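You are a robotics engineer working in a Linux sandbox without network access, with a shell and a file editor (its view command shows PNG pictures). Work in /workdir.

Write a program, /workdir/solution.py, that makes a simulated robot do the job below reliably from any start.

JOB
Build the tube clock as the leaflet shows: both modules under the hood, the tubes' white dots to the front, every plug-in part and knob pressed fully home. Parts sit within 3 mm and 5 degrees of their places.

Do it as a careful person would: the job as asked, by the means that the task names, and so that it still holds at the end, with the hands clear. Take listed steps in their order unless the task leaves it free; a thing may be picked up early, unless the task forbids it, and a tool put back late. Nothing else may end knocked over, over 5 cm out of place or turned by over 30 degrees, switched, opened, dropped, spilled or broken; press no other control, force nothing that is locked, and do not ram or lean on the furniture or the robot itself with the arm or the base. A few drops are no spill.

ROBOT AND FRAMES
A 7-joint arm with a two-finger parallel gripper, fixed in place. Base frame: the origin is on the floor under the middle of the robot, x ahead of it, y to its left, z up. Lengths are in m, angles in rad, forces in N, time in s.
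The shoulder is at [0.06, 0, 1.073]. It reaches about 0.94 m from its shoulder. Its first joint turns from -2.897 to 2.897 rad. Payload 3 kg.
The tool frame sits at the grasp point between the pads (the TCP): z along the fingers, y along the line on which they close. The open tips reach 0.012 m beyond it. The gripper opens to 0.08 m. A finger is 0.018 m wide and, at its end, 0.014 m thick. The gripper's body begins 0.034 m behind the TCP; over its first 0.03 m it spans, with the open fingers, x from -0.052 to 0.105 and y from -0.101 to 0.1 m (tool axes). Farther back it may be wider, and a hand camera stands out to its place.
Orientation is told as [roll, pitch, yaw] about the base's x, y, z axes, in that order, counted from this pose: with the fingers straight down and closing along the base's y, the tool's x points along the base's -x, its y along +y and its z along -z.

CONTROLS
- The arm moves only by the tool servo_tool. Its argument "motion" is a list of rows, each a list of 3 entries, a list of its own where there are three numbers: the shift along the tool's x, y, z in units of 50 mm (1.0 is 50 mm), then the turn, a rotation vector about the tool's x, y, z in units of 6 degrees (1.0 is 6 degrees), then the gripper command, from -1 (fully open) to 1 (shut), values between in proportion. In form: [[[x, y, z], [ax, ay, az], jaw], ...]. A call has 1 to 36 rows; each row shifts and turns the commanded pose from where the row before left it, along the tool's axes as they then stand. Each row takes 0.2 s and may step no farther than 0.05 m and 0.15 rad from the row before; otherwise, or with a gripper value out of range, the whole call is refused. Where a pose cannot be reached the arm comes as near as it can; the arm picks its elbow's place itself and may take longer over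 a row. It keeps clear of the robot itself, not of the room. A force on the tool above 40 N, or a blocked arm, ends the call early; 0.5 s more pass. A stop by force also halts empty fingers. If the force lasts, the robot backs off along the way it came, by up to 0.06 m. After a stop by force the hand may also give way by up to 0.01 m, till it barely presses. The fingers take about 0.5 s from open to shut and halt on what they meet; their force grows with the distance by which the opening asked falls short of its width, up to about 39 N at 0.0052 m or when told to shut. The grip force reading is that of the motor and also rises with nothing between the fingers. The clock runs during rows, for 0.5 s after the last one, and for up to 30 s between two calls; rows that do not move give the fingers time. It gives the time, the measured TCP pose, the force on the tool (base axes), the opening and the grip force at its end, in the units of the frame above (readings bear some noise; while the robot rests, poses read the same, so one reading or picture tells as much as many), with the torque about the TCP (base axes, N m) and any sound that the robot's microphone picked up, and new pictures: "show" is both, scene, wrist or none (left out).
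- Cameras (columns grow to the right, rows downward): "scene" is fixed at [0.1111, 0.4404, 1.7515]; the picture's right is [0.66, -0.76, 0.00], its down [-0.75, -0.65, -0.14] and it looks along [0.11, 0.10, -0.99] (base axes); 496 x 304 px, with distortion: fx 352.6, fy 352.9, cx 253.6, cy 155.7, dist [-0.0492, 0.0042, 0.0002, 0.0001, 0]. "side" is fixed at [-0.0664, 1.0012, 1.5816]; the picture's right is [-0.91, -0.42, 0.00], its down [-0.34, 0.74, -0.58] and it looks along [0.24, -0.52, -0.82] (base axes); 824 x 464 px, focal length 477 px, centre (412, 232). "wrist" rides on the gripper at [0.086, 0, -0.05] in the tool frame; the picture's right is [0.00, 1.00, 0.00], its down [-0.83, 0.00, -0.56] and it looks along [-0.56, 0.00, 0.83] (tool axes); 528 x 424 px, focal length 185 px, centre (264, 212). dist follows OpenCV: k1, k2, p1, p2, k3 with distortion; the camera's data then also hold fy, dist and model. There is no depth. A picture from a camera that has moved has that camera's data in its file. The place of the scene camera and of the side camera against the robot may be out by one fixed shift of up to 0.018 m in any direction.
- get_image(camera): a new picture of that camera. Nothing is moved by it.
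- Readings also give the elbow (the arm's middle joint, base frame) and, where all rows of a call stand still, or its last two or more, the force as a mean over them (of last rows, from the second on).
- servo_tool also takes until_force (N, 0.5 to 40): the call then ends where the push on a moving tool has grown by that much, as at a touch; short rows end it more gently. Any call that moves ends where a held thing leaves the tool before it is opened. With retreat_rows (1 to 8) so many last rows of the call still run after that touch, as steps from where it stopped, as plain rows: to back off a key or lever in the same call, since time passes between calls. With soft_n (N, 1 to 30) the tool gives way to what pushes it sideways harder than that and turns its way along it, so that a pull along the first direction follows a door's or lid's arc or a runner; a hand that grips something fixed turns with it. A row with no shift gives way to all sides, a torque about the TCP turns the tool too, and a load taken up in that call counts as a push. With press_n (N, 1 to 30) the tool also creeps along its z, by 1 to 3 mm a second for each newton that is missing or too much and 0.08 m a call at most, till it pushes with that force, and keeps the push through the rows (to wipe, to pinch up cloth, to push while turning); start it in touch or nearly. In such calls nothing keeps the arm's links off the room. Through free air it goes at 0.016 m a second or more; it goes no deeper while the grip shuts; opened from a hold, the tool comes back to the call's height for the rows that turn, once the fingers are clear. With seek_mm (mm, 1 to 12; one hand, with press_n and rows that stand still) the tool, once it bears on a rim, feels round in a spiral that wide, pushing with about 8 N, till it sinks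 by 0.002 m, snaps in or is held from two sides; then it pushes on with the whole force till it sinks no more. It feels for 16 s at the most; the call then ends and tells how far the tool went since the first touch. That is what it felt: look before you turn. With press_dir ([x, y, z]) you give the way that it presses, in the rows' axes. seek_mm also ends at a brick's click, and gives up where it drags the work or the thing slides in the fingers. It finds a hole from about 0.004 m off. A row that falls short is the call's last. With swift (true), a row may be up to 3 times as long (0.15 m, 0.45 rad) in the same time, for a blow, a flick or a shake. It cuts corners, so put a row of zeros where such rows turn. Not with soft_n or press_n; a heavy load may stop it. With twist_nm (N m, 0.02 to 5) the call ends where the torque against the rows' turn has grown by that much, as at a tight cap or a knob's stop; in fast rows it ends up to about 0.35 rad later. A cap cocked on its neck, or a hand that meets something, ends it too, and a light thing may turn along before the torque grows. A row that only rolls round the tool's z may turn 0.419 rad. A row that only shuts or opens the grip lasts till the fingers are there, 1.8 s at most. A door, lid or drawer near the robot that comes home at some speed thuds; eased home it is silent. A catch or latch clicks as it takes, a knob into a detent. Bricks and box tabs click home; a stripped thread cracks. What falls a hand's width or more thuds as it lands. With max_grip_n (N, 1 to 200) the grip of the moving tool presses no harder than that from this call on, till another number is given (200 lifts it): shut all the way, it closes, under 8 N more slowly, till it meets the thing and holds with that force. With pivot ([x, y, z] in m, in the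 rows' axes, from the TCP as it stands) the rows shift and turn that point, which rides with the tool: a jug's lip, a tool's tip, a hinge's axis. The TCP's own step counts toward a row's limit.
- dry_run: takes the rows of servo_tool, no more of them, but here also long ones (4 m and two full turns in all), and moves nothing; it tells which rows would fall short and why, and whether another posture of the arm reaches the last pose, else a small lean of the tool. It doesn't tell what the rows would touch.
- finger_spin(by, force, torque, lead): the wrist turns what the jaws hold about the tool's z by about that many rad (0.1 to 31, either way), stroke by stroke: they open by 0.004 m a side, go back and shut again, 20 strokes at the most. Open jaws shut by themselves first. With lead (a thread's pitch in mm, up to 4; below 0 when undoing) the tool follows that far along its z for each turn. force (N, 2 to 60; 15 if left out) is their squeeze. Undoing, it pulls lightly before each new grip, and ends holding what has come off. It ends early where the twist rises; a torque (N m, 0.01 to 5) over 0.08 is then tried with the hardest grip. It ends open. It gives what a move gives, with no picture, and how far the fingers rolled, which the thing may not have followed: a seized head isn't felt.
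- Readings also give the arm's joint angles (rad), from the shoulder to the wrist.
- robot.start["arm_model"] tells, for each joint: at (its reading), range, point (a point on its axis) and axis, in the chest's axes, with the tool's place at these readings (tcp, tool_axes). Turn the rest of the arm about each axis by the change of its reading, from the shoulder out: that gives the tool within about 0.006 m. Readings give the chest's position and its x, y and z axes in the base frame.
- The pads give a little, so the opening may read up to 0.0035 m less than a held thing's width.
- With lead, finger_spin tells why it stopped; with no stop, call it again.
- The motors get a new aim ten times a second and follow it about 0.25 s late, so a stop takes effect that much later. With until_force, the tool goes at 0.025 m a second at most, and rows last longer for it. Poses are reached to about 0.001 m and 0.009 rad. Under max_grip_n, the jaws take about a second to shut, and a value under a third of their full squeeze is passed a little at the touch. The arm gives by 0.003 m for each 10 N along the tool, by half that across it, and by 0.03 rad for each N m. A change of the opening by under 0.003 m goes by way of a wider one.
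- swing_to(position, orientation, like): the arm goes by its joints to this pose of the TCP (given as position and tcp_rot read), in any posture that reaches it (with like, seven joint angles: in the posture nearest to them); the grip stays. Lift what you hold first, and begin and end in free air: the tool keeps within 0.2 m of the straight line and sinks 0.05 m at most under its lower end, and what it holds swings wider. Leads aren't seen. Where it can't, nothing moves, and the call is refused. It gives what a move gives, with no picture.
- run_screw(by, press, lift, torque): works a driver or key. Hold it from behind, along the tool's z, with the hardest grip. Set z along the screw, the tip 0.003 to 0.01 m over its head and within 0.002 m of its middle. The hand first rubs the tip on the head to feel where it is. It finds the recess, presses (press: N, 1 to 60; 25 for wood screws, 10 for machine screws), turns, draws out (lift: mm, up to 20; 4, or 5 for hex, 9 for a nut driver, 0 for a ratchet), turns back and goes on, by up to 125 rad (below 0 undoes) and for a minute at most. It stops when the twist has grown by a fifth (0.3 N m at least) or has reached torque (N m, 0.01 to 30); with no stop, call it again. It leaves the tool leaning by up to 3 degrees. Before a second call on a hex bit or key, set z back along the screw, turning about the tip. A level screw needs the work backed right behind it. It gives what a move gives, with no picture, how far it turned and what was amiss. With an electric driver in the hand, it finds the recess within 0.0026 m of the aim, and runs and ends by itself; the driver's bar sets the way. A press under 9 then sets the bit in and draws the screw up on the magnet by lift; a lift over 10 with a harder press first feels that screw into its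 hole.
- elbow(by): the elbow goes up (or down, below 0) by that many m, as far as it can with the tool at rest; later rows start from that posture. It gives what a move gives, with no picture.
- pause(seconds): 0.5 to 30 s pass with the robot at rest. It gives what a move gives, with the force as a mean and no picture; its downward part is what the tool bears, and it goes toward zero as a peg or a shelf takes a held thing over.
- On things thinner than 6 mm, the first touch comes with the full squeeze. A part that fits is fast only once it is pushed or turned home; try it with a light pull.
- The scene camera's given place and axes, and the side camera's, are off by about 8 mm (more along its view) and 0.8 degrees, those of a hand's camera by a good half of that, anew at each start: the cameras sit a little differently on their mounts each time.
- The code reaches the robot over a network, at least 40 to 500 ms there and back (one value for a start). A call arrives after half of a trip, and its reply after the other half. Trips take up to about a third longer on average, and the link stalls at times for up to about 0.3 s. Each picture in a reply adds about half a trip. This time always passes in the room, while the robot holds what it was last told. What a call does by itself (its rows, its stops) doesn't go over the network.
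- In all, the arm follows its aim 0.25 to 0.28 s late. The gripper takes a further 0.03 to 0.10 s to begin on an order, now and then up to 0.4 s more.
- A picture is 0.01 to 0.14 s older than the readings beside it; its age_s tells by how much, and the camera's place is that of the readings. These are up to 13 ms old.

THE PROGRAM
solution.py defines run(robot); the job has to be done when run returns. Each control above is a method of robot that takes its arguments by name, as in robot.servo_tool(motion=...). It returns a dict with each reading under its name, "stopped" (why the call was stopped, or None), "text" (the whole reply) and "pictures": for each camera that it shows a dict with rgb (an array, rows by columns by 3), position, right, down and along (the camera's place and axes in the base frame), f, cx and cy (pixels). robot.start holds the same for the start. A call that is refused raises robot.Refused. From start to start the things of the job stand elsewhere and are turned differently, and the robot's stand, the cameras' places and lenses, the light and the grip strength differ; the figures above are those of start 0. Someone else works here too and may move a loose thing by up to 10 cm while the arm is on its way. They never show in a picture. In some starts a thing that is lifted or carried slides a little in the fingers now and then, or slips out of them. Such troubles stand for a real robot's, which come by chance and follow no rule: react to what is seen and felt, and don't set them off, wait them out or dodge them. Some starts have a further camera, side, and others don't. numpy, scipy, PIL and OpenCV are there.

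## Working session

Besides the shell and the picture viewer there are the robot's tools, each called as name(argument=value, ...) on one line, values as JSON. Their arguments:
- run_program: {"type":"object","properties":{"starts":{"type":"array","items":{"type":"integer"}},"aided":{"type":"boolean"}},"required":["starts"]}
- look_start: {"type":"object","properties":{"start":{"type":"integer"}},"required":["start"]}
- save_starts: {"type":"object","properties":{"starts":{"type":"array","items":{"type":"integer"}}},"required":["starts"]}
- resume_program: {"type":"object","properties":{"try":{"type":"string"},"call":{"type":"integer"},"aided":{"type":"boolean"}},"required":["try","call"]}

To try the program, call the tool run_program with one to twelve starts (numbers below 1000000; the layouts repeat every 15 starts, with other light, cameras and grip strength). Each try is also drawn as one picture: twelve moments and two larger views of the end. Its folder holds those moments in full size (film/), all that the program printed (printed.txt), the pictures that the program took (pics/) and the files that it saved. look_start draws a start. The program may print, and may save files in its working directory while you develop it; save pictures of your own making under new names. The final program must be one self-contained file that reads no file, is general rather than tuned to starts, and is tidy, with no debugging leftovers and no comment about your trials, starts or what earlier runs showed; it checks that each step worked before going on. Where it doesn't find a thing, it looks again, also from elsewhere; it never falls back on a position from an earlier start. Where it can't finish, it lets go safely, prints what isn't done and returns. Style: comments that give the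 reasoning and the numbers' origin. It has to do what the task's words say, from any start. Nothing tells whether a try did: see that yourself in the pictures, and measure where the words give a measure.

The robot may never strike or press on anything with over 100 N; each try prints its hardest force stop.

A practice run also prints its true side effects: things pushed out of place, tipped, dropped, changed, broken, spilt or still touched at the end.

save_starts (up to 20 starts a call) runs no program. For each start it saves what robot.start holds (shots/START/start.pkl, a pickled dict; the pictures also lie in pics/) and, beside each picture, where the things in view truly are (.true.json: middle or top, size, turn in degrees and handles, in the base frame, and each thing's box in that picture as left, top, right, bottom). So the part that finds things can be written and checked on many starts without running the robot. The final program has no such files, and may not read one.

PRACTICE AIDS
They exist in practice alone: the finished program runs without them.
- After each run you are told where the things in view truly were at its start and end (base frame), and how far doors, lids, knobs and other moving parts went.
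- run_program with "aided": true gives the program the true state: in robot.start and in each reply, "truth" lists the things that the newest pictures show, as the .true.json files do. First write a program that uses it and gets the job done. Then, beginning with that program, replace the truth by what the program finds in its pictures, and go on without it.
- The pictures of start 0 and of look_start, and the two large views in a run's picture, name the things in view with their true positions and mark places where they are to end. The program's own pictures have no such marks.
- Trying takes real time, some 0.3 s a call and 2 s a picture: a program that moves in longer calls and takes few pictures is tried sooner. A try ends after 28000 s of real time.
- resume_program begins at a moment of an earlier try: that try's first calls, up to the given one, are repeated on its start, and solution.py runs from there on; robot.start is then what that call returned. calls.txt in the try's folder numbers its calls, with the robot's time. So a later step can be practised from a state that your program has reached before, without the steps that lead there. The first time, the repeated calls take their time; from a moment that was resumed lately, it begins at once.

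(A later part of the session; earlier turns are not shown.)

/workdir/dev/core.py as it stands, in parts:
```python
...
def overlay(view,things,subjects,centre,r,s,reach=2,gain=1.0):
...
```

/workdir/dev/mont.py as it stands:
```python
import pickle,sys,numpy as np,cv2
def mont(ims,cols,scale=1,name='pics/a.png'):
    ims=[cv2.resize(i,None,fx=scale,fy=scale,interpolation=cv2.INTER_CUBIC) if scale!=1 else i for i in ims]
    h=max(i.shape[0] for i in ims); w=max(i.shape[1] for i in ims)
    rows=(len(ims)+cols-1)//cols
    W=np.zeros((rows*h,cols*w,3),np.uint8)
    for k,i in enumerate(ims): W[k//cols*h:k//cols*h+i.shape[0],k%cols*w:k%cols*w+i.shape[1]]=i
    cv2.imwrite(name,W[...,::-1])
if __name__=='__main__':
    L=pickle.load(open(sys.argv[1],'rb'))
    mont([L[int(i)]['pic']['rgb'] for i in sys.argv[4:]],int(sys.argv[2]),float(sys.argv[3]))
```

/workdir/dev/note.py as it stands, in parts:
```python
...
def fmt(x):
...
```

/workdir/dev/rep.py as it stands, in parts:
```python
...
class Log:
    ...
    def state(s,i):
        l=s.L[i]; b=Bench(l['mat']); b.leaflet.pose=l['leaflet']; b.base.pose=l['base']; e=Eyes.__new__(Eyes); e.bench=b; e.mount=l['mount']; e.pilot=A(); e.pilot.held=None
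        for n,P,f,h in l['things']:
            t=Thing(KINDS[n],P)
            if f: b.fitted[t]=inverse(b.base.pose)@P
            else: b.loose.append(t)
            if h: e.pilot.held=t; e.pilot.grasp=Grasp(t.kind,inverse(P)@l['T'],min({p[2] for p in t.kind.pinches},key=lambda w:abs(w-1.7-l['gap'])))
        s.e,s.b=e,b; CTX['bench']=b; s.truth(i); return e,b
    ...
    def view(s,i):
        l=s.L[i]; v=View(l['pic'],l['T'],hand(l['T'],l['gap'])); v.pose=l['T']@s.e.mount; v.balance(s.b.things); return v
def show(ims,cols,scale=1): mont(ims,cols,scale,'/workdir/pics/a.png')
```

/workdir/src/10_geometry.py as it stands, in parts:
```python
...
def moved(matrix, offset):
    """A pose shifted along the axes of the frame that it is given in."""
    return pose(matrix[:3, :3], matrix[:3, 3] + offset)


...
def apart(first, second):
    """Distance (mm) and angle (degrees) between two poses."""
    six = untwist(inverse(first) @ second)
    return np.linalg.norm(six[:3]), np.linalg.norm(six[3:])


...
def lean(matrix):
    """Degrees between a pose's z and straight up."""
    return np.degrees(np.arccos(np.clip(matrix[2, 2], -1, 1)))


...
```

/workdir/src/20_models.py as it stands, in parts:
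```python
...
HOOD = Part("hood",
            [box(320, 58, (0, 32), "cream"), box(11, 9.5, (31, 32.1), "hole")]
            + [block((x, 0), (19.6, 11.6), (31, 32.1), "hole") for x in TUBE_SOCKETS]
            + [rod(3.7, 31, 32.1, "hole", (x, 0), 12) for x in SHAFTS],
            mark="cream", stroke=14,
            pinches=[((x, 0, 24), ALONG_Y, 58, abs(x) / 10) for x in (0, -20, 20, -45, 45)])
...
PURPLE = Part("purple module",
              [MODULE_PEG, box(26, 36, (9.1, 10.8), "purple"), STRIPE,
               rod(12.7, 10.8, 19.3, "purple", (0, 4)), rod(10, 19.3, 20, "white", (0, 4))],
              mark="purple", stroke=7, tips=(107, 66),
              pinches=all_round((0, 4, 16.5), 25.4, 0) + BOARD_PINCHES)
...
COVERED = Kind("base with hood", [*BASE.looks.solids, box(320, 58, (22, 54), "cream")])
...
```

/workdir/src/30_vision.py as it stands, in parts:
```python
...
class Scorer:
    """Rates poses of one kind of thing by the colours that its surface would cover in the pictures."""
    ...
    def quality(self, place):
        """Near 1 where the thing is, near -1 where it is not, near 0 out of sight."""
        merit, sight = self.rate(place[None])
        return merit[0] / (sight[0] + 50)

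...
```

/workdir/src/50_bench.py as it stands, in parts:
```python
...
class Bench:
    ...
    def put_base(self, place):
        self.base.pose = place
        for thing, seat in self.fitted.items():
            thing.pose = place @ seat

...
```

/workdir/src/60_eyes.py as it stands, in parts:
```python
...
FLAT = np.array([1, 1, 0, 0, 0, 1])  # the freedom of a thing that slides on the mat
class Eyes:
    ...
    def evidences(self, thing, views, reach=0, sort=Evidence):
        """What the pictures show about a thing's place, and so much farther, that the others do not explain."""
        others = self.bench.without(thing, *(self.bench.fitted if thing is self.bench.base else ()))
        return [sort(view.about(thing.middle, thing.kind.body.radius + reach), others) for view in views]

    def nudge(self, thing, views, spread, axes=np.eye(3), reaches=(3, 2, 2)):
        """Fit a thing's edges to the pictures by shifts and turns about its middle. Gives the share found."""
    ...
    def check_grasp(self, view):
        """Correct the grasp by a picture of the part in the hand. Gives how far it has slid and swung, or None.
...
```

```bash
cd /workdir && cat src/80_hands.py src/90_job.py
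```

```text
# ---------------------------------------------------------------------------
# Handling
# ---------------------------------------------------------------------------


class Hands:
    """Carries out plans, and checks each step by sight and feel."""

    def __init__(self, eyes):
        self.eyes, self.pilot, self.arm, self.bench = eyes, eyes.pilot, eyes.arm, eyes.bench

    def descend(self, *path):
        """Go down at a creep; anything that is in the way stops the hand at 6 N."""
        if not self.arm.move(path, step=10, until_force=6):
            self.check_hold()
            raise Setback(f"the hand met something: {self.arm.reply['stopped']}")

    def check_hold(self):
        """The fingers close on nothing when a part has slipped out."""
        pilot = self.pilot
        if pilot.held and self.arm.gap < 2:
            self.bench.forget(pilot.held)
            name, pilot.held = pilot.held.kind.name, None
            raise Setback(f"the {name} is not in the hand")

    def pick(self, plan):
        arm, pilot, thing, visit = self.arm, self.pilot, plan.thing, plan.fetch
        arm.grip(visit.opening)
        pilot.travel(visit)
        view, seen = self.eyes.snap(), thing.pose
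        thing.doubted = True
        if not self.eyes.confirm(thing, view) or self.eyes.missing([view]):
            raise Setback("something has been moved")
        # In the hand the hood will hide the base, so this is the last look at that.
        if thing.kind is HOOD and not self.eyes.confirm(self.bench.base, view):
            raise Setback("the base has been moved")
        # The close look from several sides is better than this one picture, unless the part has been nudged.
        if apart(seen, thing.pose)[0] < 1:
            thing.pose = seen
        tool = thing.pose @ plan.grasp.pose
        self.descend(short_of(tool), tool)
        arm.settle(tool)
        grasp = inverse(thing.pose) @ arm.pose
        arm.grip(0)
        note("gripped", arm.gap, plan.grasp.width, arm.force, untwist(inverse(tool) @ arm.pose))
        # The pads give by up to 3.5 mm.
        if not (arm.gap > 2 if plan.grasp.rough else -4.5 < arm.gap - plan.grasp.width < 2):
            arm.grip(visit.opening)
            raise Setback(f"the fingers missed the {thing.kind.name}")
        # Shutting has drawn the part to the middle between the pads.
        grasp = grasp @ shift(0, (inverse(grasp) @ plan.grasp.pose)[1, 3], 0)
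        pilot.held, pilot.grasp = thing, Grasp(thing.kind, grasp, plan.grasp.width)
        lifted = arm.move([raised(arm.aim, 14)], step=3) and arm.move([raised(tool, visit.over[2, 3] - visit.tool[2, 3])])
        self.check_hold()
        if not lifted:
            raise Setback(f"the {thing.kind.name} does not come up: {arm.reply['stopped']}")

    def look_at_load(self, blind=False):
        """See how the part sits in the hand, and give the picture. A plan stands a small slip only."""
        view, name = self.eyes.snap(), self.pilot.held.kind.name
        note("carried", self.pilot.held, self.arm.gap)
        self.check_hold()
        slip = self.eyes.check_grasp(view)
        note("      -> ", self.pilot.held, self.pilot.grasp.wobble)
        if slip and (slip[0] > 4 or slip[1] > 6):
            raise Slip(f"the {name} has slid by {slip[0]:.0f} mm and swung by {slip[1]:.0f} degrees")
        if not (slip or blind):
            raise Setback(f"the {name} does not show in the hand as it should")
        return view

    def carry(self, plan):
        """Bring the part over its goal."""
        if plan.fetch:
            self.pick(plan)
        self.pilot.travel(plan.bring)

    def let_go(self, plan):
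        arm, pilot = self.arm, self.pilot
        arm.unload()
        pilot.held.pose, pilot.held = arm.pose @ inverse(pilot.grasp.pose), None
        arm.grip(plan.bring.opening)
        arm.move([short_of(arm.aim), raised(arm.aim, plan.bring.over[2, 3] - plan.bring.tool[2, 3])], step=10)

    def touch(self, tool):
        """Go down towards a pose till the part bears on something."""
        self.arm.move([tool], step=3, until_force=3)
        self.check_hold()

    def look_again(self, thing):
        """See how a part that has been let go has come to rest."""
        self.bench.forget(thing)
        if thing.kind is HOOD:
            self.eyes.find_large_things(self.eyes.sweep())
        elif not self.eyes.inspect(apply(thing.pose, (0, 0, 12)), [thing.kind]):
            raise Setback(f"the {thing.kind.name} is not where it was put")

    def set_down(self, plan):
        """Put a part on a free spot of the mat. That works by touch even if its pose in the hand is unknown."""
        self.carry(plan)
        if not plan.grasp.rough:
            self.look_at_load(blind=True)
        tool = plan.goal @ self.pilot.grasp.pose
        if self.arm.move([raised(tool, 8)], step=10, until_force=3):
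            self.arm.settle(raised(tool, 8))
            # The hand itself stays off the mat.
            self.touch(raised(tool, -min(lowest(tool, self.arm.gap) - self.bench.mat.pose[2, 3], 25)))
        self.check_hold()
        note("set down", untwist(inverse(tool) @ self.arm.pose), self.arm.force)
        self.let_go(plan)
        self.look_again(plan.thing)

    def abandon(self):
        """With no way to a free spot, lower the part where it is till it bears on something, and let go."""
        arm, pilot = self.arm, self.pilot
        arm.move([raised(arm.aim, self.bench.mat.pose[2, 3] - arm.aim[2, 3])], step=5, until_force=3)
        pilot.held.pose, pilot.held = arm.pose @ inverse(pilot.grasp.pose), None
        arm.grip(min(pilot.grasp.width + 12, 80))

    def offset(self, goal):
        """How far the held part is to the side of a goal, and how high over it."""
        off = (self.arm.pose @ inverse(self.pilot.grasp.pose) - goal)[:3, 3]
        return np.linalg.norm(off[:2]), off[2]

    def enter(self, goal):
        """Work a part into the mouth of its socket with a light push, which cannot jam it. True if it is in."""
        arm, kind = self.arm, self.pilot.held.kind

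        def sinks(**options):
            """A part that rests on the rim or in the chamfer has gone in by less than 2.8 mm."""
            arm.press(10, **options)
            self.check_hold()
            aside, height = self.offset(goal)
            note("   pressed", aside, height, arm.force, arm.reply["torque"], arm.heard.split())
            return "snap" in arm.heard or (aside < 5 and height < kind.stroke - 2.8)

        for count, angle in enumerate(WIGGLES[kind]):
            if count:
                arm.move([raised(arm.aim, goal[2, 3] + kind.stroke + 5 - (arm.aim @ inverse(self.pilot.grasp.pose))[2, 3])], step=5)
                self.look_at_load()
            mouth = raised(goal @ turn("z", angle) @ self.pilot.grasp.pose, kind.stroke + 3)
            if count:
                arm.move([mouth], step=5)
            else:
                self.descend(mouth)
            arm.settle(mouth)
            self.touch(raised(mouth, -kind.stroke - 5))
            note("  touch", angle, *self.offset(goal))
            # A lamp is more likely turned wrongly than off the hole, so it first goes through all its turns.
            if sinks(soft_n=2) or ((kind is not LAMP or count >= 12) and sinks(seek_mm=4)):
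                return True
        return False

    def swivel(self, degrees):
        """The aim turned about the held part's axis."""
        return swivelled(self.arm.aim, (self.arm.pose @ inverse(self.pilot.grasp.pose))[:3, 3], degrees)

    def snap_home(self, goal):
        """Press a part home; that takes 10 to 14 N. A peg that binds is turned a little each way. True at a snap."""
        arm = self.arm
        for force, angle in ((18, 0), (20, 3), (20, -6), (26, 3)):
            arm.press(force, [self.swivel(angle)], soft_n=2)
            aside, height = self.offset(goal)
            note("   home", force, aside, height, arm.force, arm.reply["torque"], arm.heard.split())
            if "snap" in arm.heard or aside > 5 or height < -3:
                break
        return "snap" in arm.heard

    def centre_lamp(self):
        """The lamp's peg has 6 degrees of play each way: feel for both ends and leave it in the middle."""
        arm, ends = self.arm, []
        arm.unload()
        for way in (1, -1):
            # The socket resists with 0.05 N m at 12 degrees; the pads hold about twice that.
            arm.move([self.swivel(32 * way)], spin=0.9, twist_nm=0.05)
            ends.append(arm.pose)
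        note("  play", apart(*ends)[1])
        # Friction in the socket leaves the lamp a degree behind the pads.
        arm.move([self.swivel(min(apart(*ends)[1] / 2, 14.5) + 1)], spin=2)
        arm.press(15, soft_n=2)

    def plug(self, plan, seat=None):
        """Put a part into a seat on the base and press it home, or without a seat into its holder."""
        arm, bench, thing, kind = self.arm, self.bench, plan.thing, plan.thing.kind
        base, goal = bench.base.pose, plan.goal
        self.carry(plan)
        view = self.look_at_load()
        if seat is not None and kind is not HOOD and not self.eyes.confirm(bench.base, view):
            raise Setback("the base has been moved")
        if seat is not None:
            goal = bench.base.pose @ inverse(base) @ goal
        arm.heard = ""
        if not self.enter(goal):
            raise Setback(f"the {kind.name} does not go in")
        snapped = seat is not None and kind is not HOOD and self.snap_home(goal)
        if snapped and kind is LAMP:
            self.centre_lamp()
        if not snapped:
            arm.unload()
            self.look_at_load()
        # A part that may have snapped unheard is not pulled at: it is let go and looked at.
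        self.let_go(plan)
        thing.doubted = False
        if snapped:
            bench.fit(thing, seat)
        if not self.sits(thing, goal) or (seat is not None and not snapped and kind is not HOOD):
            if snapped:
                raise Setback(f"the {kind.name} does not show in its place")
            self.look_again(thing)
        elif seat is not None:
            bench.fit(thing, seat)

    def sits(self, thing, goal):
        """Whether a picture shows a part that has just been let go at its goal, and level."""
        thing.pose = goal
        share = self.eyes.nudge(thing, [self.eyes.snap()], [1.5, 1.5, 0.3, 0.3, 1, 1])
        off = np.abs(apply(thing.pose, thing.kind.hull.points) - apply(goal, thing.kind.hull.points)).max()
        note("sits", share, off, thing)
        return share > 0.3 and off < 3


# Turns (degrees) at which a part is offered to its socket. Each step is under twice the peg's play.
WIGGLES = {BLUE: (0, 5, -5), PURPLE: (0, 5, -5), HOOD: (0, 0.5, -0.5), TUBE: (0, 4, -4, 8, -8), KNOB: (0, 0),
           LAMP: (0, 15, -15, 30, -30, 45, -45, 60, 75, 90, -60, -75, *range(-82, 90, 15))}

# ---------------------------------------------------------------------------
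# The job
# ---------------------------------------------------------------------------


class Job:
    def __init__(self, robot):
        self.robot, self.arm = robot, Arm(robot)
        self.bench = self.pilot = self.eyes = self.hands = None
        self.views = [View(picture) for picture in robot.start["pictures"].values()]
        self.surveys = 0

    def get_bearings(self):
        """Find the mat in the pictures so far, and by it all the large things."""
        arm = self.arm
        mat, quality = find_mat(self.views, arm.kinematics.points[0])
        note("mat", quality)
        if quality < 0.28:
            self.look_round()
            raise Setback("the mat is not in sight")
        bench = Bench(mat)
        eyes = Eyes(Pilot(arm, bench), self.robot.start)
        views = eyes.sweep(20 * self.surveys)
        self.surveys += 1
        self.views = views[:4]
        eyes.calibrate(views)
        self.bench, self.pilot, self.eyes, self.hands = bench, eyes.pilot, eyes, Hands(eyes)
        eyes.spot(views)

    def look_round(self):
        """More pictures while nothing is known: from a little higher up, with the hand turned."""
        arm = self.arm
        tool = tool_at((*arm.pose[:2, 3], max(arm.pose[2, 3], 1150)), heading(arm.pose[:3, 1]) - 90 + 70)
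        for goal in (raised(arm.pose, tool[2, 3] - arm.pose[2, 3]), tool):
            joints = arm.kinematics.posture(goal)
            if joints is not None:
                arm.swing(goal, joints)
        arm.move([], rest=1, show="both")
        self.views = self.views[-3:] + [View(picture) for picture in arm.reply["pictures"].values()]

    def take_stock(self):
        """After a setback: see afresh where everything is, from other sides than before."""
        arm, bench, eyes, pilot = self.arm, self.bench, self.eyes, self.pilot
        arm.move([], rest=3)
        arm.unload()
        if pilot.held and arm.gap < 2:
            bench.forget(pilot.held)
            pilot.held = None
        pilot.rise()
        if not pilot.held:
            arm.grip(80)
        self.surveys += 1
        views = eyes.sweep((0, 25, -25)[self.surveys % 3])
        base = bench.base.pose
        # Once a part is plugged in through it, the hood cannot leave the base.
        pinned = any(thing.kind in (LAMP, TUBE) for thing in bench.fitted)
        for thing in bench.things:
            if thing is not pilot.held and (thing.doubted or (thing.kind is HOOD and not pinned)):
                bench.forget(thing)
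        eyes.find_large_things(views)
        for thing in eyes.missing(views):
            bench.forget(thing)
        eyes.spot(views)
        # Unless the base's move explains the setback, a fresh grasp is the best cure.
        if pilot.held and apart(base, bench.base.pose)[0] < 3:
            self.put_right(pilot.held)

    def open_steps(self):
        return self.bench.open_steps() if self.bench else STEPS

    def put_right(self, thing, waiting=None):
        """Set a part down so that it is easier to take. False if it cannot be moved."""
        plan, into_holder = Planner(self.pilot, thing, waiting=waiting).put_right()
        note("put right", thing, plan, into_holder)
        if plan:
            (self.hands.plug if into_holder else self.hands.set_down)(plan)
        return plan is not None

    def clear_way(self, plan):
        """Move a loose part that is in the way of a plan. False if there is none that can be moved."""
        return bool(plan) and not self.pilot.held and any(self.put_right(*blocker) for blocker in plan.blockers)

    def advance(self, kind, seats):
        """Fit one part of this kind, or move something so that it can be fitted."""
        bench, held, shoulder = self.bench, self.pilot.held, self.arm.kinematics.points[0]
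        if held and held.kind is not kind and self.put_right(held):
            return None
        # Far parts need a tilted hand, for which there is most room while the base is empty.
        parts = sorted((thing for thing in bench.loose if thing.kind is kind and held in (None, thing)),
                       key=lambda thing: -np.linalg.norm(thing.middle - shoulder))
        places = [bench.base.pose @ seat for seat in seats]
        for thing in parts:
            plan = Planner(self.pilot, thing).plug_into(places)
            note("plug", thing, plan)
            if plan:
                return self.hands.plug(plan, seats[np.argmin([apart(place, plan.goal)[0] for place in places])])
        for thing in parts:
            unhindered = Planner(self.pilot, thing, bench.loose)
            plan = unhindered.plug_into(places)
            # It is better to move one small neighbour than to take this part twice.
            easy = plan and len(plan.blockers) == 1 and plan.blockers[0][0].kind not in (LAMP, HOOD)
            if ((easy and self.clear_way(plan)) or self.put_right(thing) or self.clear_way(plan)
                    or self.clear_way(unhindered.put_right()[0])):
                return None
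        raise Setback(f"there is no way to take a {kind.name}" if parts else f"a {kind.name} is not in sight")

    def review(self):
        """A last look at the clock from the front, which also takes the hand well clear of it."""
        base, eyes = self.bench.base, self.eyes
        views = [eyes.look(apply(base.pose, (x, 0, 70)), heading(base.pose[:3, 1]), -10, 230) for x in (-70, 70)]
        if eyes.missing(views) or not all(eyes.confirm(base, view) for view in views):
            raise Setback("the clock does not look as it should")

    def work(self):
        """Go through the steps; give up on one that fourteen moves have not finished. True if all is done."""
        in_doubt, moves, most_fitted = False, 0, 0
        while moves < 14:
            try:
                moves += 1
                if not self.bench:
                    self.get_bearings()
                elif in_doubt:
                    self.take_stock()
                in_doubt = False
                if not self.open_steps():
                    self.review()
                    return True
                self.advance(*self.open_steps()[0])
            except Setback as setback:
                print(f"Setback: {setback}.")
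                in_doubt = not isinstance(setback, Slip)
            if self.bench and len(self.bench.fitted) > most_fitted:
                moves, most_fitted, self.pilot.tried = 0, len(self.bench.fitted), []
        return False

    def give_up(self):
        """Put down what is in the hand, take the hand clear and tell what is left."""
        pilot = self.pilot
        if pilot:
            with contextlib.suppress(Setback):
                if pilot.held:
                    pilot.rise()
                    self.put_right(pilot.held)
            if pilot.held:
                self.hands.abandon()
            pilot.rise()
        left = [f"{len(seats)} x {kind.name}" for kind, seats in self.open_steps()]
        print(f"Not done: {', '.join(left) or 'the last check'}.")


def run(robot):
    job = Job(robot)
    if job.work():
        print("The clock is built.")
    else:
        job.give_up()
```

```bash
cd /workdir && cat dev/note.py dev/inject.py dev/rep.py dev/core.py dev/ed.py dev/pr.sh dev/t6.py dev/t14.py
```

```text
# ---- development only ----
import pickle, time, atexit
CTX = {'log': [], 'truth': {}}
def fmt(x):
    M = CTX.get('bench').mat.pose if CTX.get('bench') else np.eye(4)
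    if isinstance(x, Thing):
        P = inverse(M) @ x.pose; s = f"<{x.kind.name.split()[0]} {fmt(P[:3,3])} t{lean(P):.1f} y{heading(P[:3,0]):.1f}"
        T = [t for t in CTX['truth'].values() if x.kind.name.split()[0].replace('knob','brass') in t['name'] and t['name'] != 'clock']
        if T:
            t = min(T, key=lambda t: np.linalg.norm(np.array(t['centre'])*1000-x.middle))
            R = CTX['arm'].pose[:3,:3] if CTX.get('pilot') and CTX['pilot'].held is x else M[:3,:3]
            s += f" err{fmt((x.middle-np.array(t['centre'])*1000)@R)} t{t['tilt']} y{t['yaw']+45:.0f}"
        return s+'>'
    if isinstance(x, Plan):
        g = x.grasp; v = lambda w: 'held' if w is None else f"(y{(heading((inverse(M)@w.tool)[:3,1])+360)%360-180:.0f} t{lean(w.tool@DOWN):.0f} o{w.opening:.0f} c{w.cost:.1f})"
        return f"[cost {x.cost:.1f} tcp{fmt(g.pose[:3,3])} tilt {g.tilt:.0f} {v(x.fetch)} -> {fmt((inverse(M)@x.goal)[:3,3])} t{lean(x.goal):.0f} {v(x.bring)}]"
    if isinstance(x, (np.ndarray, list)) and len(x) and not isinstance(x[0], str):
        d = 2 if np.abs(x).max() < .5 else 1
        return '('+' '.join(f"{round(float(a),d)+0:g}" for a in np.ravel(x))+')'
    if isinstance(x, (float, np.floating)): return f"{x:.2f}"
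    return str(x)[:60]
def note(*a):
    arm = CTX.get('arm')
    print(f"{arm.reply['time_s']:.0f}/{CTX.get('calls',0)}/{len(CTX['log'])}" if arm else '', *map(fmt, a), file=CTX.get('out'), flush=True)
_read, _snap, _einit = Arm.read, Eyes.snap, Eyes.__init__
def read(self, reply):
    _read(self, reply); CTX['calls'] = CTX.get('calls', -1)+1; CTX['arm'] = self
    if reply.get('pictures') and reply.get('truth'): CTX['truth'] = {i: t for i, t in enumerate(reply['truth'])}
    if reply.get('heard') and 'snap' not in reply['heard']: note('HEARD', reply['heard'])
    if reply['stopped'] and 'as much as was asked' not in reply['stopped']: note('    STOP', reply['stopped'][:60], reply['stopped'][60:120])
def snap(self):
    v = _snap(self); a = self.arm; b = self.bench
    CTX['log'].append(dict(T=a.pose, gap=a.gap, pic=a.reply['pictures']['wrist'], truth=a.reply.get('truth'), q=a.joints, mount=self.mount, mat=b.mat.pose, t=a.reply['time_s'],
        leaflet=b.leaflet.pose, base=b.base.pose, things=[(t.kind.name, t.pose, t in b.fitted, t is self.pilot.held) for t in list(b.fitted)+b.loose]))
    return v
def einit(self, *a):
    _einit(self, *a); CTX['bench'] = self.bench; CTX['mount'] = self.mount; CTX['pilot'] = self.pilot; CTX['mat'] = self.bench.mat.pose
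Arm.read, Eyes.snap, Eyes.__init__ = read, snap, einit
_sinit = Setback.__init__
def sinit(self, *a):
    Exception.__init__(self, *a); arm=CTX.get('arm')
    note('SETBACK', *a, *((apply(inverse(CTX['bench'].mat.pose), arm.pose[:3,3]), arm.force, arm.gap) if arm and CTX.get('bench') else ()))
Setback.__init__ = sinit
_run = run
def run(robot):
    t = time.process_time(); CTX['out'] = open('notes.txt', 'w')
    try: _run(robot)
    finally:
        pickle.dump(dict(log=CTX['log'], mat=CTX.get('mat'), mount=CTX.get('mount')), open('log.pkl', 'wb')); note('END cpu', time.process_time()-t)

# ---- development only: let parts fall, to practise the recovery ----
_carry = Hands.carry
DROPS = {}
def carry(self, plan):
    arm = self.arm
    rng = CTX.setdefault('rng', np.random.default_rng(int(abs(arm.robot.start['pictures']['scene']['position'][0])*1e6)))
    kind = plan.thing.kind
    if plan.fetch and DROPS.get(kind, 0) < (2 if kind in (TUBE, KNOB) else 1) and (plan.goal[2, 3] - self.bench.mat.pose[2, 3] > 20):
        DROPS[kind] = DROPS.get(kind, 0) + 1
        self.pick(plan)
        share = rng.choice([0, rng.random(), rng.random()])
        if share:
            tool = blend(arm.aim, plan.bring.over, share); tool[2, 3] = max(arm.aim[2, 3], plan.bring.over[2, 3])
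            joints = self.pilot.kinematics.posture(tool)
            if joints is not None: self.pilot.reach(tool, joints)
        note('INJECT drop', kind.name, share)
        arm.grip(plan.grasp.width + 6); arm.grip(0)
        self.check_hold()
        self.pilot.travel(plan.bring)
    else:
        _carry(self, plan)
Hands.carry = carry
from core import *
class A: pass
KINDS={k.name:k for k in KIT}
class Log:
    def __init__(s,run):
        s.D=pickle.load(open(glob.glob(f'/workdir/runs/{run}*')[0]+'/log.pkl','rb')); s.L=s.D['log']
    def state(s,i):
        l=s.L[i]; b=Bench(l['mat']); b.leaflet.pose=l['leaflet']; b.base.pose=l['base']; e=Eyes.__new__(Eyes); e.bench=b; e.mount=l['mount']; e.pilot=A(); e.pilot.held=None
        for n,P,f,h in l['things']:
            t=Thing(KINDS[n],P)
            if f: b.fitted[t]=inverse(b.base.pose)@P
            else: b.loose.append(t)
            if h: e.pilot.held=t; e.pilot.grasp=Grasp(t.kind,inverse(P)@l['T'],min({p[2] for p in t.kind.pinches},key=lambda w:abs(w-1.7-l['gap'])))
        s.e,s.b=e,b; CTX['bench']=b; s.truth(i); return e,b
    def truth(s,i): CTX['truth']=dict(enumerate(s.L[i]['truth'] or []))
    def view(s,i):
        l=s.L[i]; v=View(l['pic'],l['T'],hand(l['T'],l['gap'])); v.pose=l['T']@s.e.mount; v.balance(s.b.things); return v
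def show(ims,cols,scale=1): mont(ims,cols,scale,'/workdir/pics/a.png')
import pickle,sys,glob,time,json
sys.path.insert(0,'/workdir/dev')
from mont import mont
for _f in sorted(glob.glob('/workdir/src/*.py'))+['/workdir/dev/note.py']: exec(compile(open(_f).read(),_f,'exec'))
np.set_printoptions(precision=2,suppress=True,linewidth=160)
def overlay(view,things,subjects,centre,r,s,reach=2,gain=1.0):
    c=np.round(view.project(np.array(centre,float))).astype(int) if len(centre)==3 else np.array(centre)
    rx,ry=(r,r) if np.isscalar(r) else r
    A=np.array([[s,0,-(c[0]-rx)*s],[0,s,-(c[1]-ry)*s]],float)
    im=cv2.warpAffine(np.clip(view.rgb/view.gain*gain,0,255).astype(np.uint8),A,(int(2*rx*s),int(2*ry*s)),flags=cv2.INTER_CUBIC)
    for t in subjects:
        e=Edges(view,t,things,reach)
        if not len(e.points): continue
        m=e.misfit()
        for p,w,d in zip(e.pixels,e.weight,m):
            q=A@np.r_[p,1]; cv2.circle(im,(int(q[0]*16),int(q[1]*16)),int(16*max(.6,s/5)),(0,255,0) if w>0 and abs(d)<.7 else (255,0,0),-1,cv2.LINE_AA,4)
    return im[::-1,::-1].copy()
def ortho(view,M,us,vs,z,s,plane='uv'):
    U,V=np.meshgrid(np.arange(us[0],us[1],1/s),np.arange(vs[1],vs[0],-1/s))
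    P=np.dstack([U,V,0*U+z]) if plane=='uv' else np.dstack([U,0*U+z,V]) if plane=='uz' else np.dstack([0*U+z,U,V])
    px=view.project(apply(M,P)).astype('f4')
    im=np.clip(cv2.remap(view.rgb,px[...,0],px[...,1],cv2.INTER_CUBIC)/view.gain,0,255).astype(np.uint8)
    for u in range(int(np.ceil(us[0]/10))*10,int(us[1]),10):
        x=int(round((u-us[0])*s)); cv2.line(im,(x,0),(x,5),(255,255,0)); cv2.putText(im,str(u),(x-8,16),0,.33,(255,255,0))
    for v in range(int(np.ceil(vs[0]/10))*10,int(vs[1]),10):
        y=int(round((vs[1]-v)*s)); cv2.line(im,(0,y),(5,y),(255,255,0)); cv2.putText(im,str(v),(7,y+3),0,.33,(255,255,0))
    return im
def edit(p,*pairs):
    p='/workdir/src/'+p; s=open(p).read()
    for a,b in pairs:
        assert a in s,(p,a)
        s=s.replace(a,b)
    open(p,'w').write(s)
def between(p,a,b,new):
    p='/workdir/src/'+p; s=open(p).read(); i=s.index(a); j=s.index(b,i) if b else len(s); open(p,'w').write(s[:i]+new+s[j:])
#!/bin/bash
# pr.sh RUNDIR-glob [grep pattern]
for d in $(ls -d runs/$1*/); do echo "## $d"; grep -E "${2:-.}" $d/notes.txt | sed -e 's/  */ /g' | cut -c1-${3:-190}; done
# in-hand fits on all logged first carried pictures:  t6.py KIND [show]
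from rep import *
import core
def cases(kind,runs=('017','018','019','021','022','023','024','025')):
    for d in sorted(d for r in runs for d in glob.glob(f'/workdir/runs/{r}_*/log.pkl')):
        run=d.split('/')[-2]; L=Log(run); prev=None
        for i,l in enumerate(L.L):
            h=[t for t in l['things'] if t[3]]
            if h and prev is None and kind in h[0][0] and l['truth']: yield run,L,i
            prev=h or None
def err(t,l):
    T=[x for x in l['truth'] if t.kind.name.split()[0].replace('knob','brass') in x['name']]
    x=min(T,key=lambda x:np.linalg.norm(np.array(x['centre'])*1000-t.middle)); d=t.middle-np.array(x['centre'])*1000
    a=l['T'][:3,1]; return np.array([d@unit(np.cross(a,-UP)),d@a,d[2],lean(t.pose)-x['tilt']])
if __name__=='__main__':
    ims=[]
    for run,L,i in cases(sys.argv[1]):
        e,b=L.state(i); v=L.view(i); t=e.pilot.held; l=L.L[i]; out=[]; core.note=lambda *a: out.append(' '.join(map(fmt,a[1:])))
        g=e.pilot.grasp; before=err(t,l); r=e.check_grasp(v); n=len(Edges(v,t,b.things,2).points)
        print(run[:3]+run[9:],i,'tilt %+.0f'%(g.tilt*np.sign(g.pose[2,0])),fmt(before),'->',fmt(err(t,l)),out[0] if out else '','n',n,'' if r else 'NONE')
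        if len(sys.argv)>2 and f'{run[9:]}:{i}' in sys.argv[2:]: ims.append(overlay(v,b.things,[t],t.middle,(55,85),2.5))
    if ims: show(ims,4)
# injected slides: t14.py KIND [slides]
from t6 import *
import collections
def load(l):
    L=Log.__new__(Log); L.L=[l]; e,b=L.state(0); return e,b,L.view(0)
def group(l):
    e,b,v=load(l); g=e.pilot.grasp; return e.pilot.held.kind.name.split()[0], int(round(g.tilt*np.sign(g.pose[2,0])/15))*15
if __name__=='__main__':
    core.note=lambda *a:None
    C=pickle.load(open('inhand.pkl','rb')); count=collections.Counter(); t0=time.time(); bad=0; n=0; E=[]
    for run,i,l in C:
        k=group(l)
        if sys.argv[1] not in k[0] and sys.argv[1]!='all' or count[k]>=4: continue
        count[k]+=1; out=[]
        for s in map(float,sys.argv[2:] or (0,3,7,13)):
            e,b,v=load(l); t=e.pilot.held
            if abs(err(t,l)[2])>2.5 and s: continue
            t.pose=raised(t.pose,s); e.pilot.grasp=Grasp(t.kind,inverse(t.pose)@l['T'],e.pilot.grasp.width)
            if s and e.pilot.grasp.depth<1: continue
            r=e.check_grasp(v); d=err(t,l); ok=r and abs(d[2])<2 and abs(d[3])<4 and abs(d[0])<2; bad+=not ok; n+=1; E.append(d)
            out.append(f"{s:.0f}:"+('ok' if ok else ('NONE' if not r else '')+fmt(d)))
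        if any('ok' not in o for o in out): print(k,run[:3]+run[9:],i,*out)
    print('bad',bad,'of',n,'median err',np.median(np.abs(E),axis=0),'%.0f s'%(time.time()-t0))
```

```bash
cd /workdir/dev && cat > t18.py <<'EOF'
# confirm at pick: share and colour quality for true and shifted beliefs
from rep import *
import core,re,collections
core.note=lambda *a:None
rng=np.random.default_rng(1)
R=collections.defaultdict(list)
for d in sorted(d for r in sys.argv[1:] for d in glob.glob(f'/workdir/runs/{r}_*/log.pkl')):
    run=d.split('/')[-2]; L=Log(run); seen=set()
    for line in open(d.replace('log.pkl','notes.txt')):
        m=re.match(r'\d+/\d+/(\d+) confirm (\w+)',line)
        if not m: continue
        i=int(m[1])-1; name=m[2]
        if name=='base' and rng.random()>.4: continue
        for s in (0,4,8,20):
            e,b=L.state(i); v=L.view(i); l=L.L[i]
            t=b.base if name=='base' else min([t for t in b.loose if t.kind.name.startswith(name)],key=lambda t:np.linalg.norm(t.middle-l['T'][:3,3]))
            a=rng.uniform(0,6.283); true=t.pose; t.pose=moved(t.pose,s*np.array([np.cos(a),np.sin(a),0]))
            if t is b.base: b.put_base(t.pose)
            before=t.pose; share=e.nudge(t,[v],FLAT*[2,2,0,0,0,1]); mv=apart(before,t.pose)[0]; err=apart(true,t.pose)[0]
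            kind=COVERED if t is b.base and any(x.kind is HOOD for x in b.fitted) else t.kind
            q=Scorer(kind,e.evidences(t,[v])).quality(t.pose)
            R[name,s].append((share,q,mv,err))
            if s==0 and (share<.45 or q<.2): print(run,i,name,'lean %.0f'%lean(t.pose),fmt(np.array([share,q,mv])))
pickle.dump(dict(R),open('t18.pkl','wb'))
for k in sorted(R):
    r=np.array(R[k]); wrong=r[(r[:,2]<3)&(r[:,3]>2)] if k[1] else r
    print(k,len(r),len(wrong),'share',np.percentile(wrong[:,0],[0,10,50,90,100]) if len(wrong) else '', 'q',np.percentile(wrong[:,1],[0,10,50,90,100]) if len(wrong) else '')
EOF
OMP_NUM_THREADS=1 timeout 550 python3 t18.py 019 022 023 2>&1 | tail -70
```

```text
023_start76 82 purple lean 179 (0.34 0.28 0.32)
023_start76 93 purple lean 180 (0.34 0.29 0.44)
023_start76 104 purple lean 179 (0.2 0.3 1.1)
023_start76 115 purple lean 179 (0.31 0.29 0.36)
023_start76 126 purple lean 179 (0.4 0.6 0.6)
023_start76 136 purple lean 179 (0.4 0.7 0.2)
('base', 0) 52 52 share [0.49 0.59 0.77 0.87 0.96] q [0.51 0.62 0.78 0.89 0.93]
('base', 4) 52 9 share [0.14 0.16 0.26 0.41 0.5 ] q [0.47 0.56 0.74 0.82 0.82]
('base', 8) 52 23 share [0.06 0.09 0.2  0.36 0.5 ] q [0.29 0.48 0.75 0.87 0.94]
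('base', 20) 52 46 share [0.   0.02 0.09 0.22 0.32] q [-0.13  0.17  0.37  0.64  0.92]
('blue', 0) 23 23 share [0.52 0.72 0.81 0.92 0.93] q [0.34 0.45 0.59 0.67 0.67]
('blue', 4) 23 8 share [0.27 0.29 0.34 0.36 0.37] q [0.22 0.25 0.3  0.34 0.34]
('blue', 8) 23 19 share [0.   0.   0.11 0.33 0.42] q [-0.18 -0.1   0.    0.2   0.31]
('blue', 20) 23 21 share [0.   0.   0.   0.17 0.18] q [-0.66 -0.64 -0.47 -0.42 -0.3 ]
('colon', 0) 13 13 share [0.64 0.65 0.69 0.9  0.92] q [0.26 0.33 0.42 0.51 0.52]
('colon', 4) 13 3 share [0.19 0.19 0.2  0.2  0.2 ] q [0.08 0.1  0.17 0.21 0.22]
('colon', 8) 13 12 share [0.   0.   0.14 0.35 0.38] q [-0.42 -0.4  -0.13  0.12  0.15]
('colon', 20) 13 12 share [0.   0.   0.   0.2  0.28] q [-0.81 -0.81 -0.59 -0.28 -0.1 ]
('hood', 0) 19 19 share [0.96 1.   1.   1.   1.  ] q [0.72 0.9  0.94 0.95 0.96]
('hood', 4) 19 0 share  q 
('hood', 8) 19 7 share [0.1  0.11 0.11 0.29 0.53] q [0.45 0.56 0.65 0.78 0.88]
('hood', 20) 19 15 share [0.   0.   0.   0.37 0.47] q [0.24 0.32 0.55 0.79 0.86]
('knob', 0) 25 25 share [0.84 0.91 0.98 1.   1.  ] q [0.38 0.53 0.62 0.68 0.69]
('knob', 4) 25 0 share  q 
('knob', 8) 25 12 share [0. 0. 0. 0. 0.] q [-0.04 -0.    0.14  0.25  0.26]
('knob', 20) 25 25 share [0. 0. 0. 0. 0.] q [-0.83 -0.8  -0.62 -0.48 -0.4 ]
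('number', 0) 58 58 share [0.63 0.77 0.9  0.95 0.98] q [0.25 0.37 0.46 0.55 0.61]
('number', 4) 58 15 share [0.14 0.19 0.25 0.42 0.53] q [0.07 0.1  0.27 0.39 0.41]
('number', 8) 58 47 share [0.08 0.13 0.19 0.33 0.5 ] q [-0.22 -0.15  0.07  0.3   0.43]
('number', 20) 58 51 share [0.   0.   0.12 0.23 0.32] q [-0.87 -0.8  -0.63 -0.13  0.14]
('purple', 0) 40 40 share [0.22 0.37 0.71 0.86 0.94] q [0.23 0.29 0.54 0.64 0.71]
('purple', 4) 40 7 share [0.2  0.21 0.24 0.46 0.51] q [0.06 0.22 0.35 0.47 0.48]
('purple', 8) 40 27 share [0.   0.   0.11 0.22 0.4 ] q [-0.4  -0.08  0.11  0.23  0.26]
('purple', 20) 40 35 share [0.   0.   0.   0.12 0.27] q [-0.77 -0.66 -0.51 -0.28  0.12]
```

```bash
cd /workdir/dev && cat > t19.py <<'EOF'
from rep import *
L=Log('023_start76'); ims=[]
for i in (82,104,126,136):
    e,b=L.state(i); v=L.view(i); l=L.L[i]
    t=[t for t in b.loose if t.kind is PURPLE][0]
    ims.append(overlay(v,b.things,[t],t.middle,35,4))
    ims.append(overlay(v,b.things,[],t.middle,35,4))
show(ims,4)
EOF
OMP_NUM_THREADS=1 python3 t19.py
```

```text
(no output)
```

View /workdir/pics/a.png

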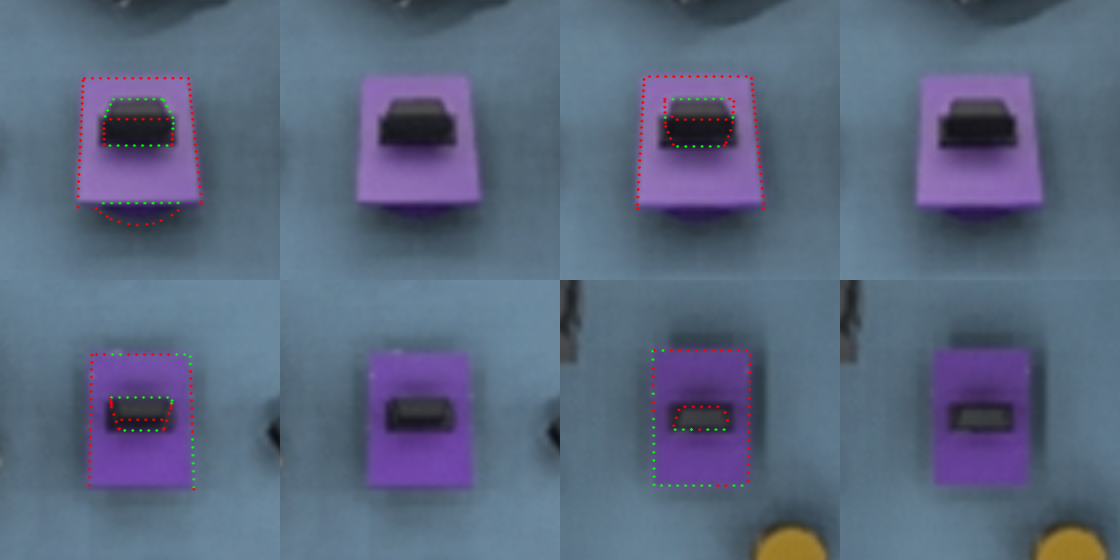

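```bash
cd /workdir && grep -h "confirm base" runs/0{18,19,21,22,23}_*/notes.txt | awk '{print $4}' | sort -n | head -12 | tr '\n' ' '; grep "confirm base 0.[34]" runs/0{18,19,21,22,23}_*/notes.txt | cut -c1-150; echo; cd dev; OMP_NUM_THREADS=1 python3 t6.py purple | tail -32; OMP_NUM_THREADS=1 python3 t6.py blue | tail -12
```

```text
0.39 0.49 0.49 0.49 0.49 0.49 0.49 0.50 0.51 0.52 0.52 0.53 runs/018_start0/notes.txt:344/146/42 confirm base 0.49 (-0.6 -0.3 0 0 0 0.2)
runs/019_start39/notes.txt:651/259/69 confirm base 0.49 (0.1 -0.9 0 0 0 0.2)
runs/021_start51/notes.txt:860/407/76 confirm base 0.49 (-0.2 -1.4 0 0 0 0.1)
runs/022_start65/notes.txt:349/135/42 confirm base 0.49 (-0.2 0.9 0 0 0 -0.5)
runs/022_start65/notes.txt:1075/452/98 confirm base 0.49 (0.01 0.22 0 0 0 -0.06)
runs/022_start73/notes.txt:319/109/39 confirm base 0.49 (0.1 -0.04 0 0 0 -0.05)
runs/023_start82/notes.txt:1964/723/211 confirm base 0.39 (-0.2 -0.6 0 0 0 0.2)

0188 60 tilt -0 (-0.2 -0.19 -0.06 0.26) -> (-0.3 -0.1 0 0.8) 0.69 (0 0.2 0 0 -2 0.1) n 145 
01933 42 tilt -0 (0 -0.4 1.2 0.3) -> (-0.1 -0.3 1.2 0.4) 0.68 (-0.02 0.19 -0.06 0.14 -0.34 -0.15) n 186 
01935 41 tilt +0 (-0.3 -0.1 -0.6 -2.7) -> (-0.5 -0.1 -0.4 -1.3) 0.54 (0 -0.1 -0.1 -0.4 -2.9 0.3) n 186 
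01939 63 tilt +45 (0.7 0.1 0.4 -0.7) -> (0.7 0.2 1.1 0.4) 0.66 (-0.1 0.2 -1 -0.1 2.5 0) n 165 
01939 68 tilt -15 (0.7 0.2 -0.1 0.1) -> (0.5 0.1 0.3 1) 0.72 (0 -0.1 -1 -0.3 -2 0.2) n 216 
01942 41 tilt -0 (-0.08 -0.25 -0.15 0.26) -> (0 -0.2 -0.1 1) 0.50 (0 0.1 -0.2 0.1 1.6 0.1) n 173 
01943 41 tilt +0 (-0.2 0 -0.1 -1) -> (-0.26 0.01 0.13 -0.4) 0.57 (0 0.1 -0.5 -0.3 -1.2 0.3) n 183 
02147 42 tilt -0 (-0.3 0.4 -0.7 0.5) -> (-0.4 0.4 -0.6 0.6) 0.69 (0 0 -0.2 0.1 -1.4 0) n 208 
02151 42 tilt -0 (0.1 -0.3 -0.5 -1) -> (0.1 -0.3 -0.4 -0.9) 0.63 (-0.02 0 -0.12 0.04 0.15 -0.04) n 207 
02155 41 tilt -0 (0.3 0.1 -0.8 0.2) -> (0.2 0.1 -0.9 0.8) 0.66 (0 0.2 0.3 0.2 -2 0.1) n 232 
02156 42 tilt -0 (-0.1 0 -0.9 -0.8) -> (-0.1 0.1 -0.6 -0.8) 0.69 (0 0.2 -0.5 0.2 0.1 0.2) n 193 
02252 42 tilt -0 (1.4 -0.2 3.1 -0.8) -> (1.3 0.1 0.1 -0.6) 0.44 (0 0.2 3 0 -0.5 0.2) n 225 
02256 42 tilt -0 (0.3 -0.5 -0.9 -0.6) -> (0.3 -0.5 -0.7 -0.6) 0.70 (-0.02 0.03 -0.38 0.03 0.04 0.07) n 215 
02259 41 tilt -0 (0.2 0.31 -0.32 -0.43) -> (0.17 0.4 -0.25 -0.47) 0.61 (-0.03 0.19 -0.16 0.12 -0.47 -0.08) n 227 
02265 41 tilt +0 (0.5 -0.1 -0.8 0.1) -> (0.4 -0.1 -0.8 0.8) 0.68 (0 0 0 -0.3 -1.6 0.4) n 177 
02272 41 tilt +0 (-0.6 -0.1 1.9 -0.5) -> (-0.5 -0.1 1 -0.6) 0.61 (0 0 1.8 -0.1 0.2 0.2) n 218 
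02273 41 tilt +0 (0.7 0.3 -1.1 0.2) -> (0.7 0.4 -0.7 0.1) 0.61 (0 0.2 -0.8 -0.1 0.2 0.1) n 178 
02376 127 tilt -165 (0.1 -0.1 -0.9 -0.2) -> (0 0 -0.9 -1.2) 0.47 (0 0.1 -0.1 -0.2 -2.1 0) n 123 
02376 132 tilt +165 (0.6 0 -0.3 -0.7) -> (0.7 0.1 2.1 -4.2) 0.62 (0 0.1 -2.6 -0.2 3.6 0.6) n 121 
02376 148 tilt +150 (1 -0.2 -0.2 -0.2) -> (0.8 -0.1 0.4 0.8) 0.63 (-0.1 0.2 -0.9 -0.2 -1.8 0.2) n 141 
02376 153 tilt -60 (0 0.1 0.9 1) -> (0 0.2 1 1) 0.53 (0 0.2 -0.11 0 0.04 -0.1) n 137 
02377 83 tilt -15 (1.3 0 -1.9 -1.6) -> (2 0 -2.7 6.4) 0.43 (0 0.1 1.4 0.2 8.2 0) n 215 
02377 91 tilt -0 (-0.5 0.2 -0.8 -0.7) -> (-0.5 0.2 -1 -0.8) 0.52 (0 0 0.3 -0.1 -0.5 0) n 183 
02377 95 tilt -0 (-0.24 0.39 -0.1 0.33) -> (-0.4 0.4 0 0.9) 0.66 (0 0 -0.1 -0.1 -2.2 0.2) n 189 
02382 77 tilt +105 (-0.6 0 0.3 -1.9) -> (-0.7 0 -0.3 -0.5) 0.60 (0.1 0.1 0.9 0.1 -2.8 -0.4) n 227 
02382 82 tilt +45 (-0.6 0.1 0.2 -1.7) -> (-0.6 0 0.7 -0.4) 0.79 (0 0 -1.2 0 -3.3 -0.2) n 148 
02382 87 tilt -15 (0.8 0 0 -0.7) -> (0.8 0 0.3 -0.9) 0.73 (0 0 -0.7 -0.3 -0.7 0.1) n 186 
02382 91 tilt -0 (-0.45 -0.38 -0.06 0.26) -> (-0.6 -0.4 -0.3 1.4) 0.66 (0 0 0.5 0.2 -3 -0.2) n 156 
02382 174 tilt +0 (-6.3 -0.5 2.1 -50.7) -> (1.1 -0.6 1.7 -3.6) 0.54 (0 -0.1 3.6 0.3 47.2 0) n 130 
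02382 180 tilt -15 (0.2 -0.4 -0.4 -0.9) -> (0.2 -0.4 -0.3 -0.8) 0.62 (0 0 -0.1 0.1 0.6 0) n 192 
02382 199 tilt +15 (-0.8 -0.1 2.3 -0.6) -> (-0.8 -0.1 -0.5 -0.5) 0.50 (0 0 2.8 0.1 0.2 0) n 178 
02382 210 tilt -15 (0.12 0.48 0.02 0.13) -> (0.1 0.5 0.3 0.5) 0.73 (0 0 -0.6 0.1 -0.9 0) n 207 
02259 38 tilt -0 (0 -0.1 0.5 -2.8) -> (-0.2 0 0.5 -1.5) 0.75 (0 0 0 -0.6 -2.8 0.6) n 146 
02265 38 tilt -0 (0.7 0.4 0.1 -0.7) -> (0.5 0.3 0 0.1) 0.76 (0 -0.2 0.2 0.3 -2.7 -0.1) n 142 
02272 38 tilt +0 (-0.9 -0.1 0.3 0.1) -> (-1.1 -0.1 0.1 1.5) 0.84 (0 0.1 0.4 0.2 -3 -0.1) n 143 
02273 38 tilt -0 (0 -0.3 2.9 0.5) -> (-0.6 -0.2 -0.3 3) 0.78 (0 0 3.3 0.1 -3.2 0) n 161 
02376 50 tilt -75 (0.3 0.3 0.2 -0.9) -> (0.3 0.3 0.1 -1.2) 0.72 (0 0.1 0.2 0.1 -0.7 -0.2) n 144 
02376 55 tilt -0 (-0.4 -0.1 0.5 -0.7) -> (-0.4 0 0.5 -0.7) 0.76 (-0.03 0.27 -0.09 -0.07 0.03 0.08) n 216 
02376 59 tilt -0 (-0.38 -0.05 -0.06 0.09) -> (-0.6 0.1 0.1 1.7) 0.74 (0 0.2 -0.3 0 -3.4 0) n 120 
02377 50 tilt +90 (0.4 -0.3 -0.6 -2) -> (0.3 -0.4 -0.9 -1.6) 0.86 (0 -0.1 0.6 0 -0.8 -0.2) n 197 
02377 55 tilt +15 (-1.4 0.4 2.9 -3.9) -> (-1.6 0.6 -3.1 -2.6) 0.81 (0 0.1 6.2 0.1 -1.6 -0.3) n 155 
02377 60 tilt +0 (1.1 -0.1 -1.5 -0.8) -> (0.9 0.1 -0.8 0.1) 0.76 (0 0.4 -1.4 -0.1 -2 -0.1) n 149 
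02382 59 tilt +0 (0.1 0.5 0.3 -1.8) -> (0.2 0.6 0.2 -0.6) 0.65 (0 0.1 0.3 0 2.6 0) n 206 
02382 63 tilt -0 (0.3 -0.3 -0.2 -3.9) -> (0.3 -0.4 0 -3.7) 0.58 (0 -0.2 -0.3 0.5 -0.8 -0.4) n 123 
```

```bash
cd /workdir/dev && cat > t19.py <<'EOF'
from rep import *
import core
core.note=lambda *a:None
ims=[]
for run,i in (('022_start52',42),('019_start42',41),('023_start77',83),('019_start35',41)):
    L=Log(run)
    e,b=L.state(i); v=L.view(i); l=L.L[i]
    t=e.pilot.held; e.check_grasp(v)
    ims.append(overlay(v,b.things,[t],t.middle,50,3))
    ims.append(overlay(v,b.things,[],t.middle,50,3))
show(ims,4)
EOF
OMP_NUM_THREADS=1 python3 t19.py
```

```text
(no output)
```

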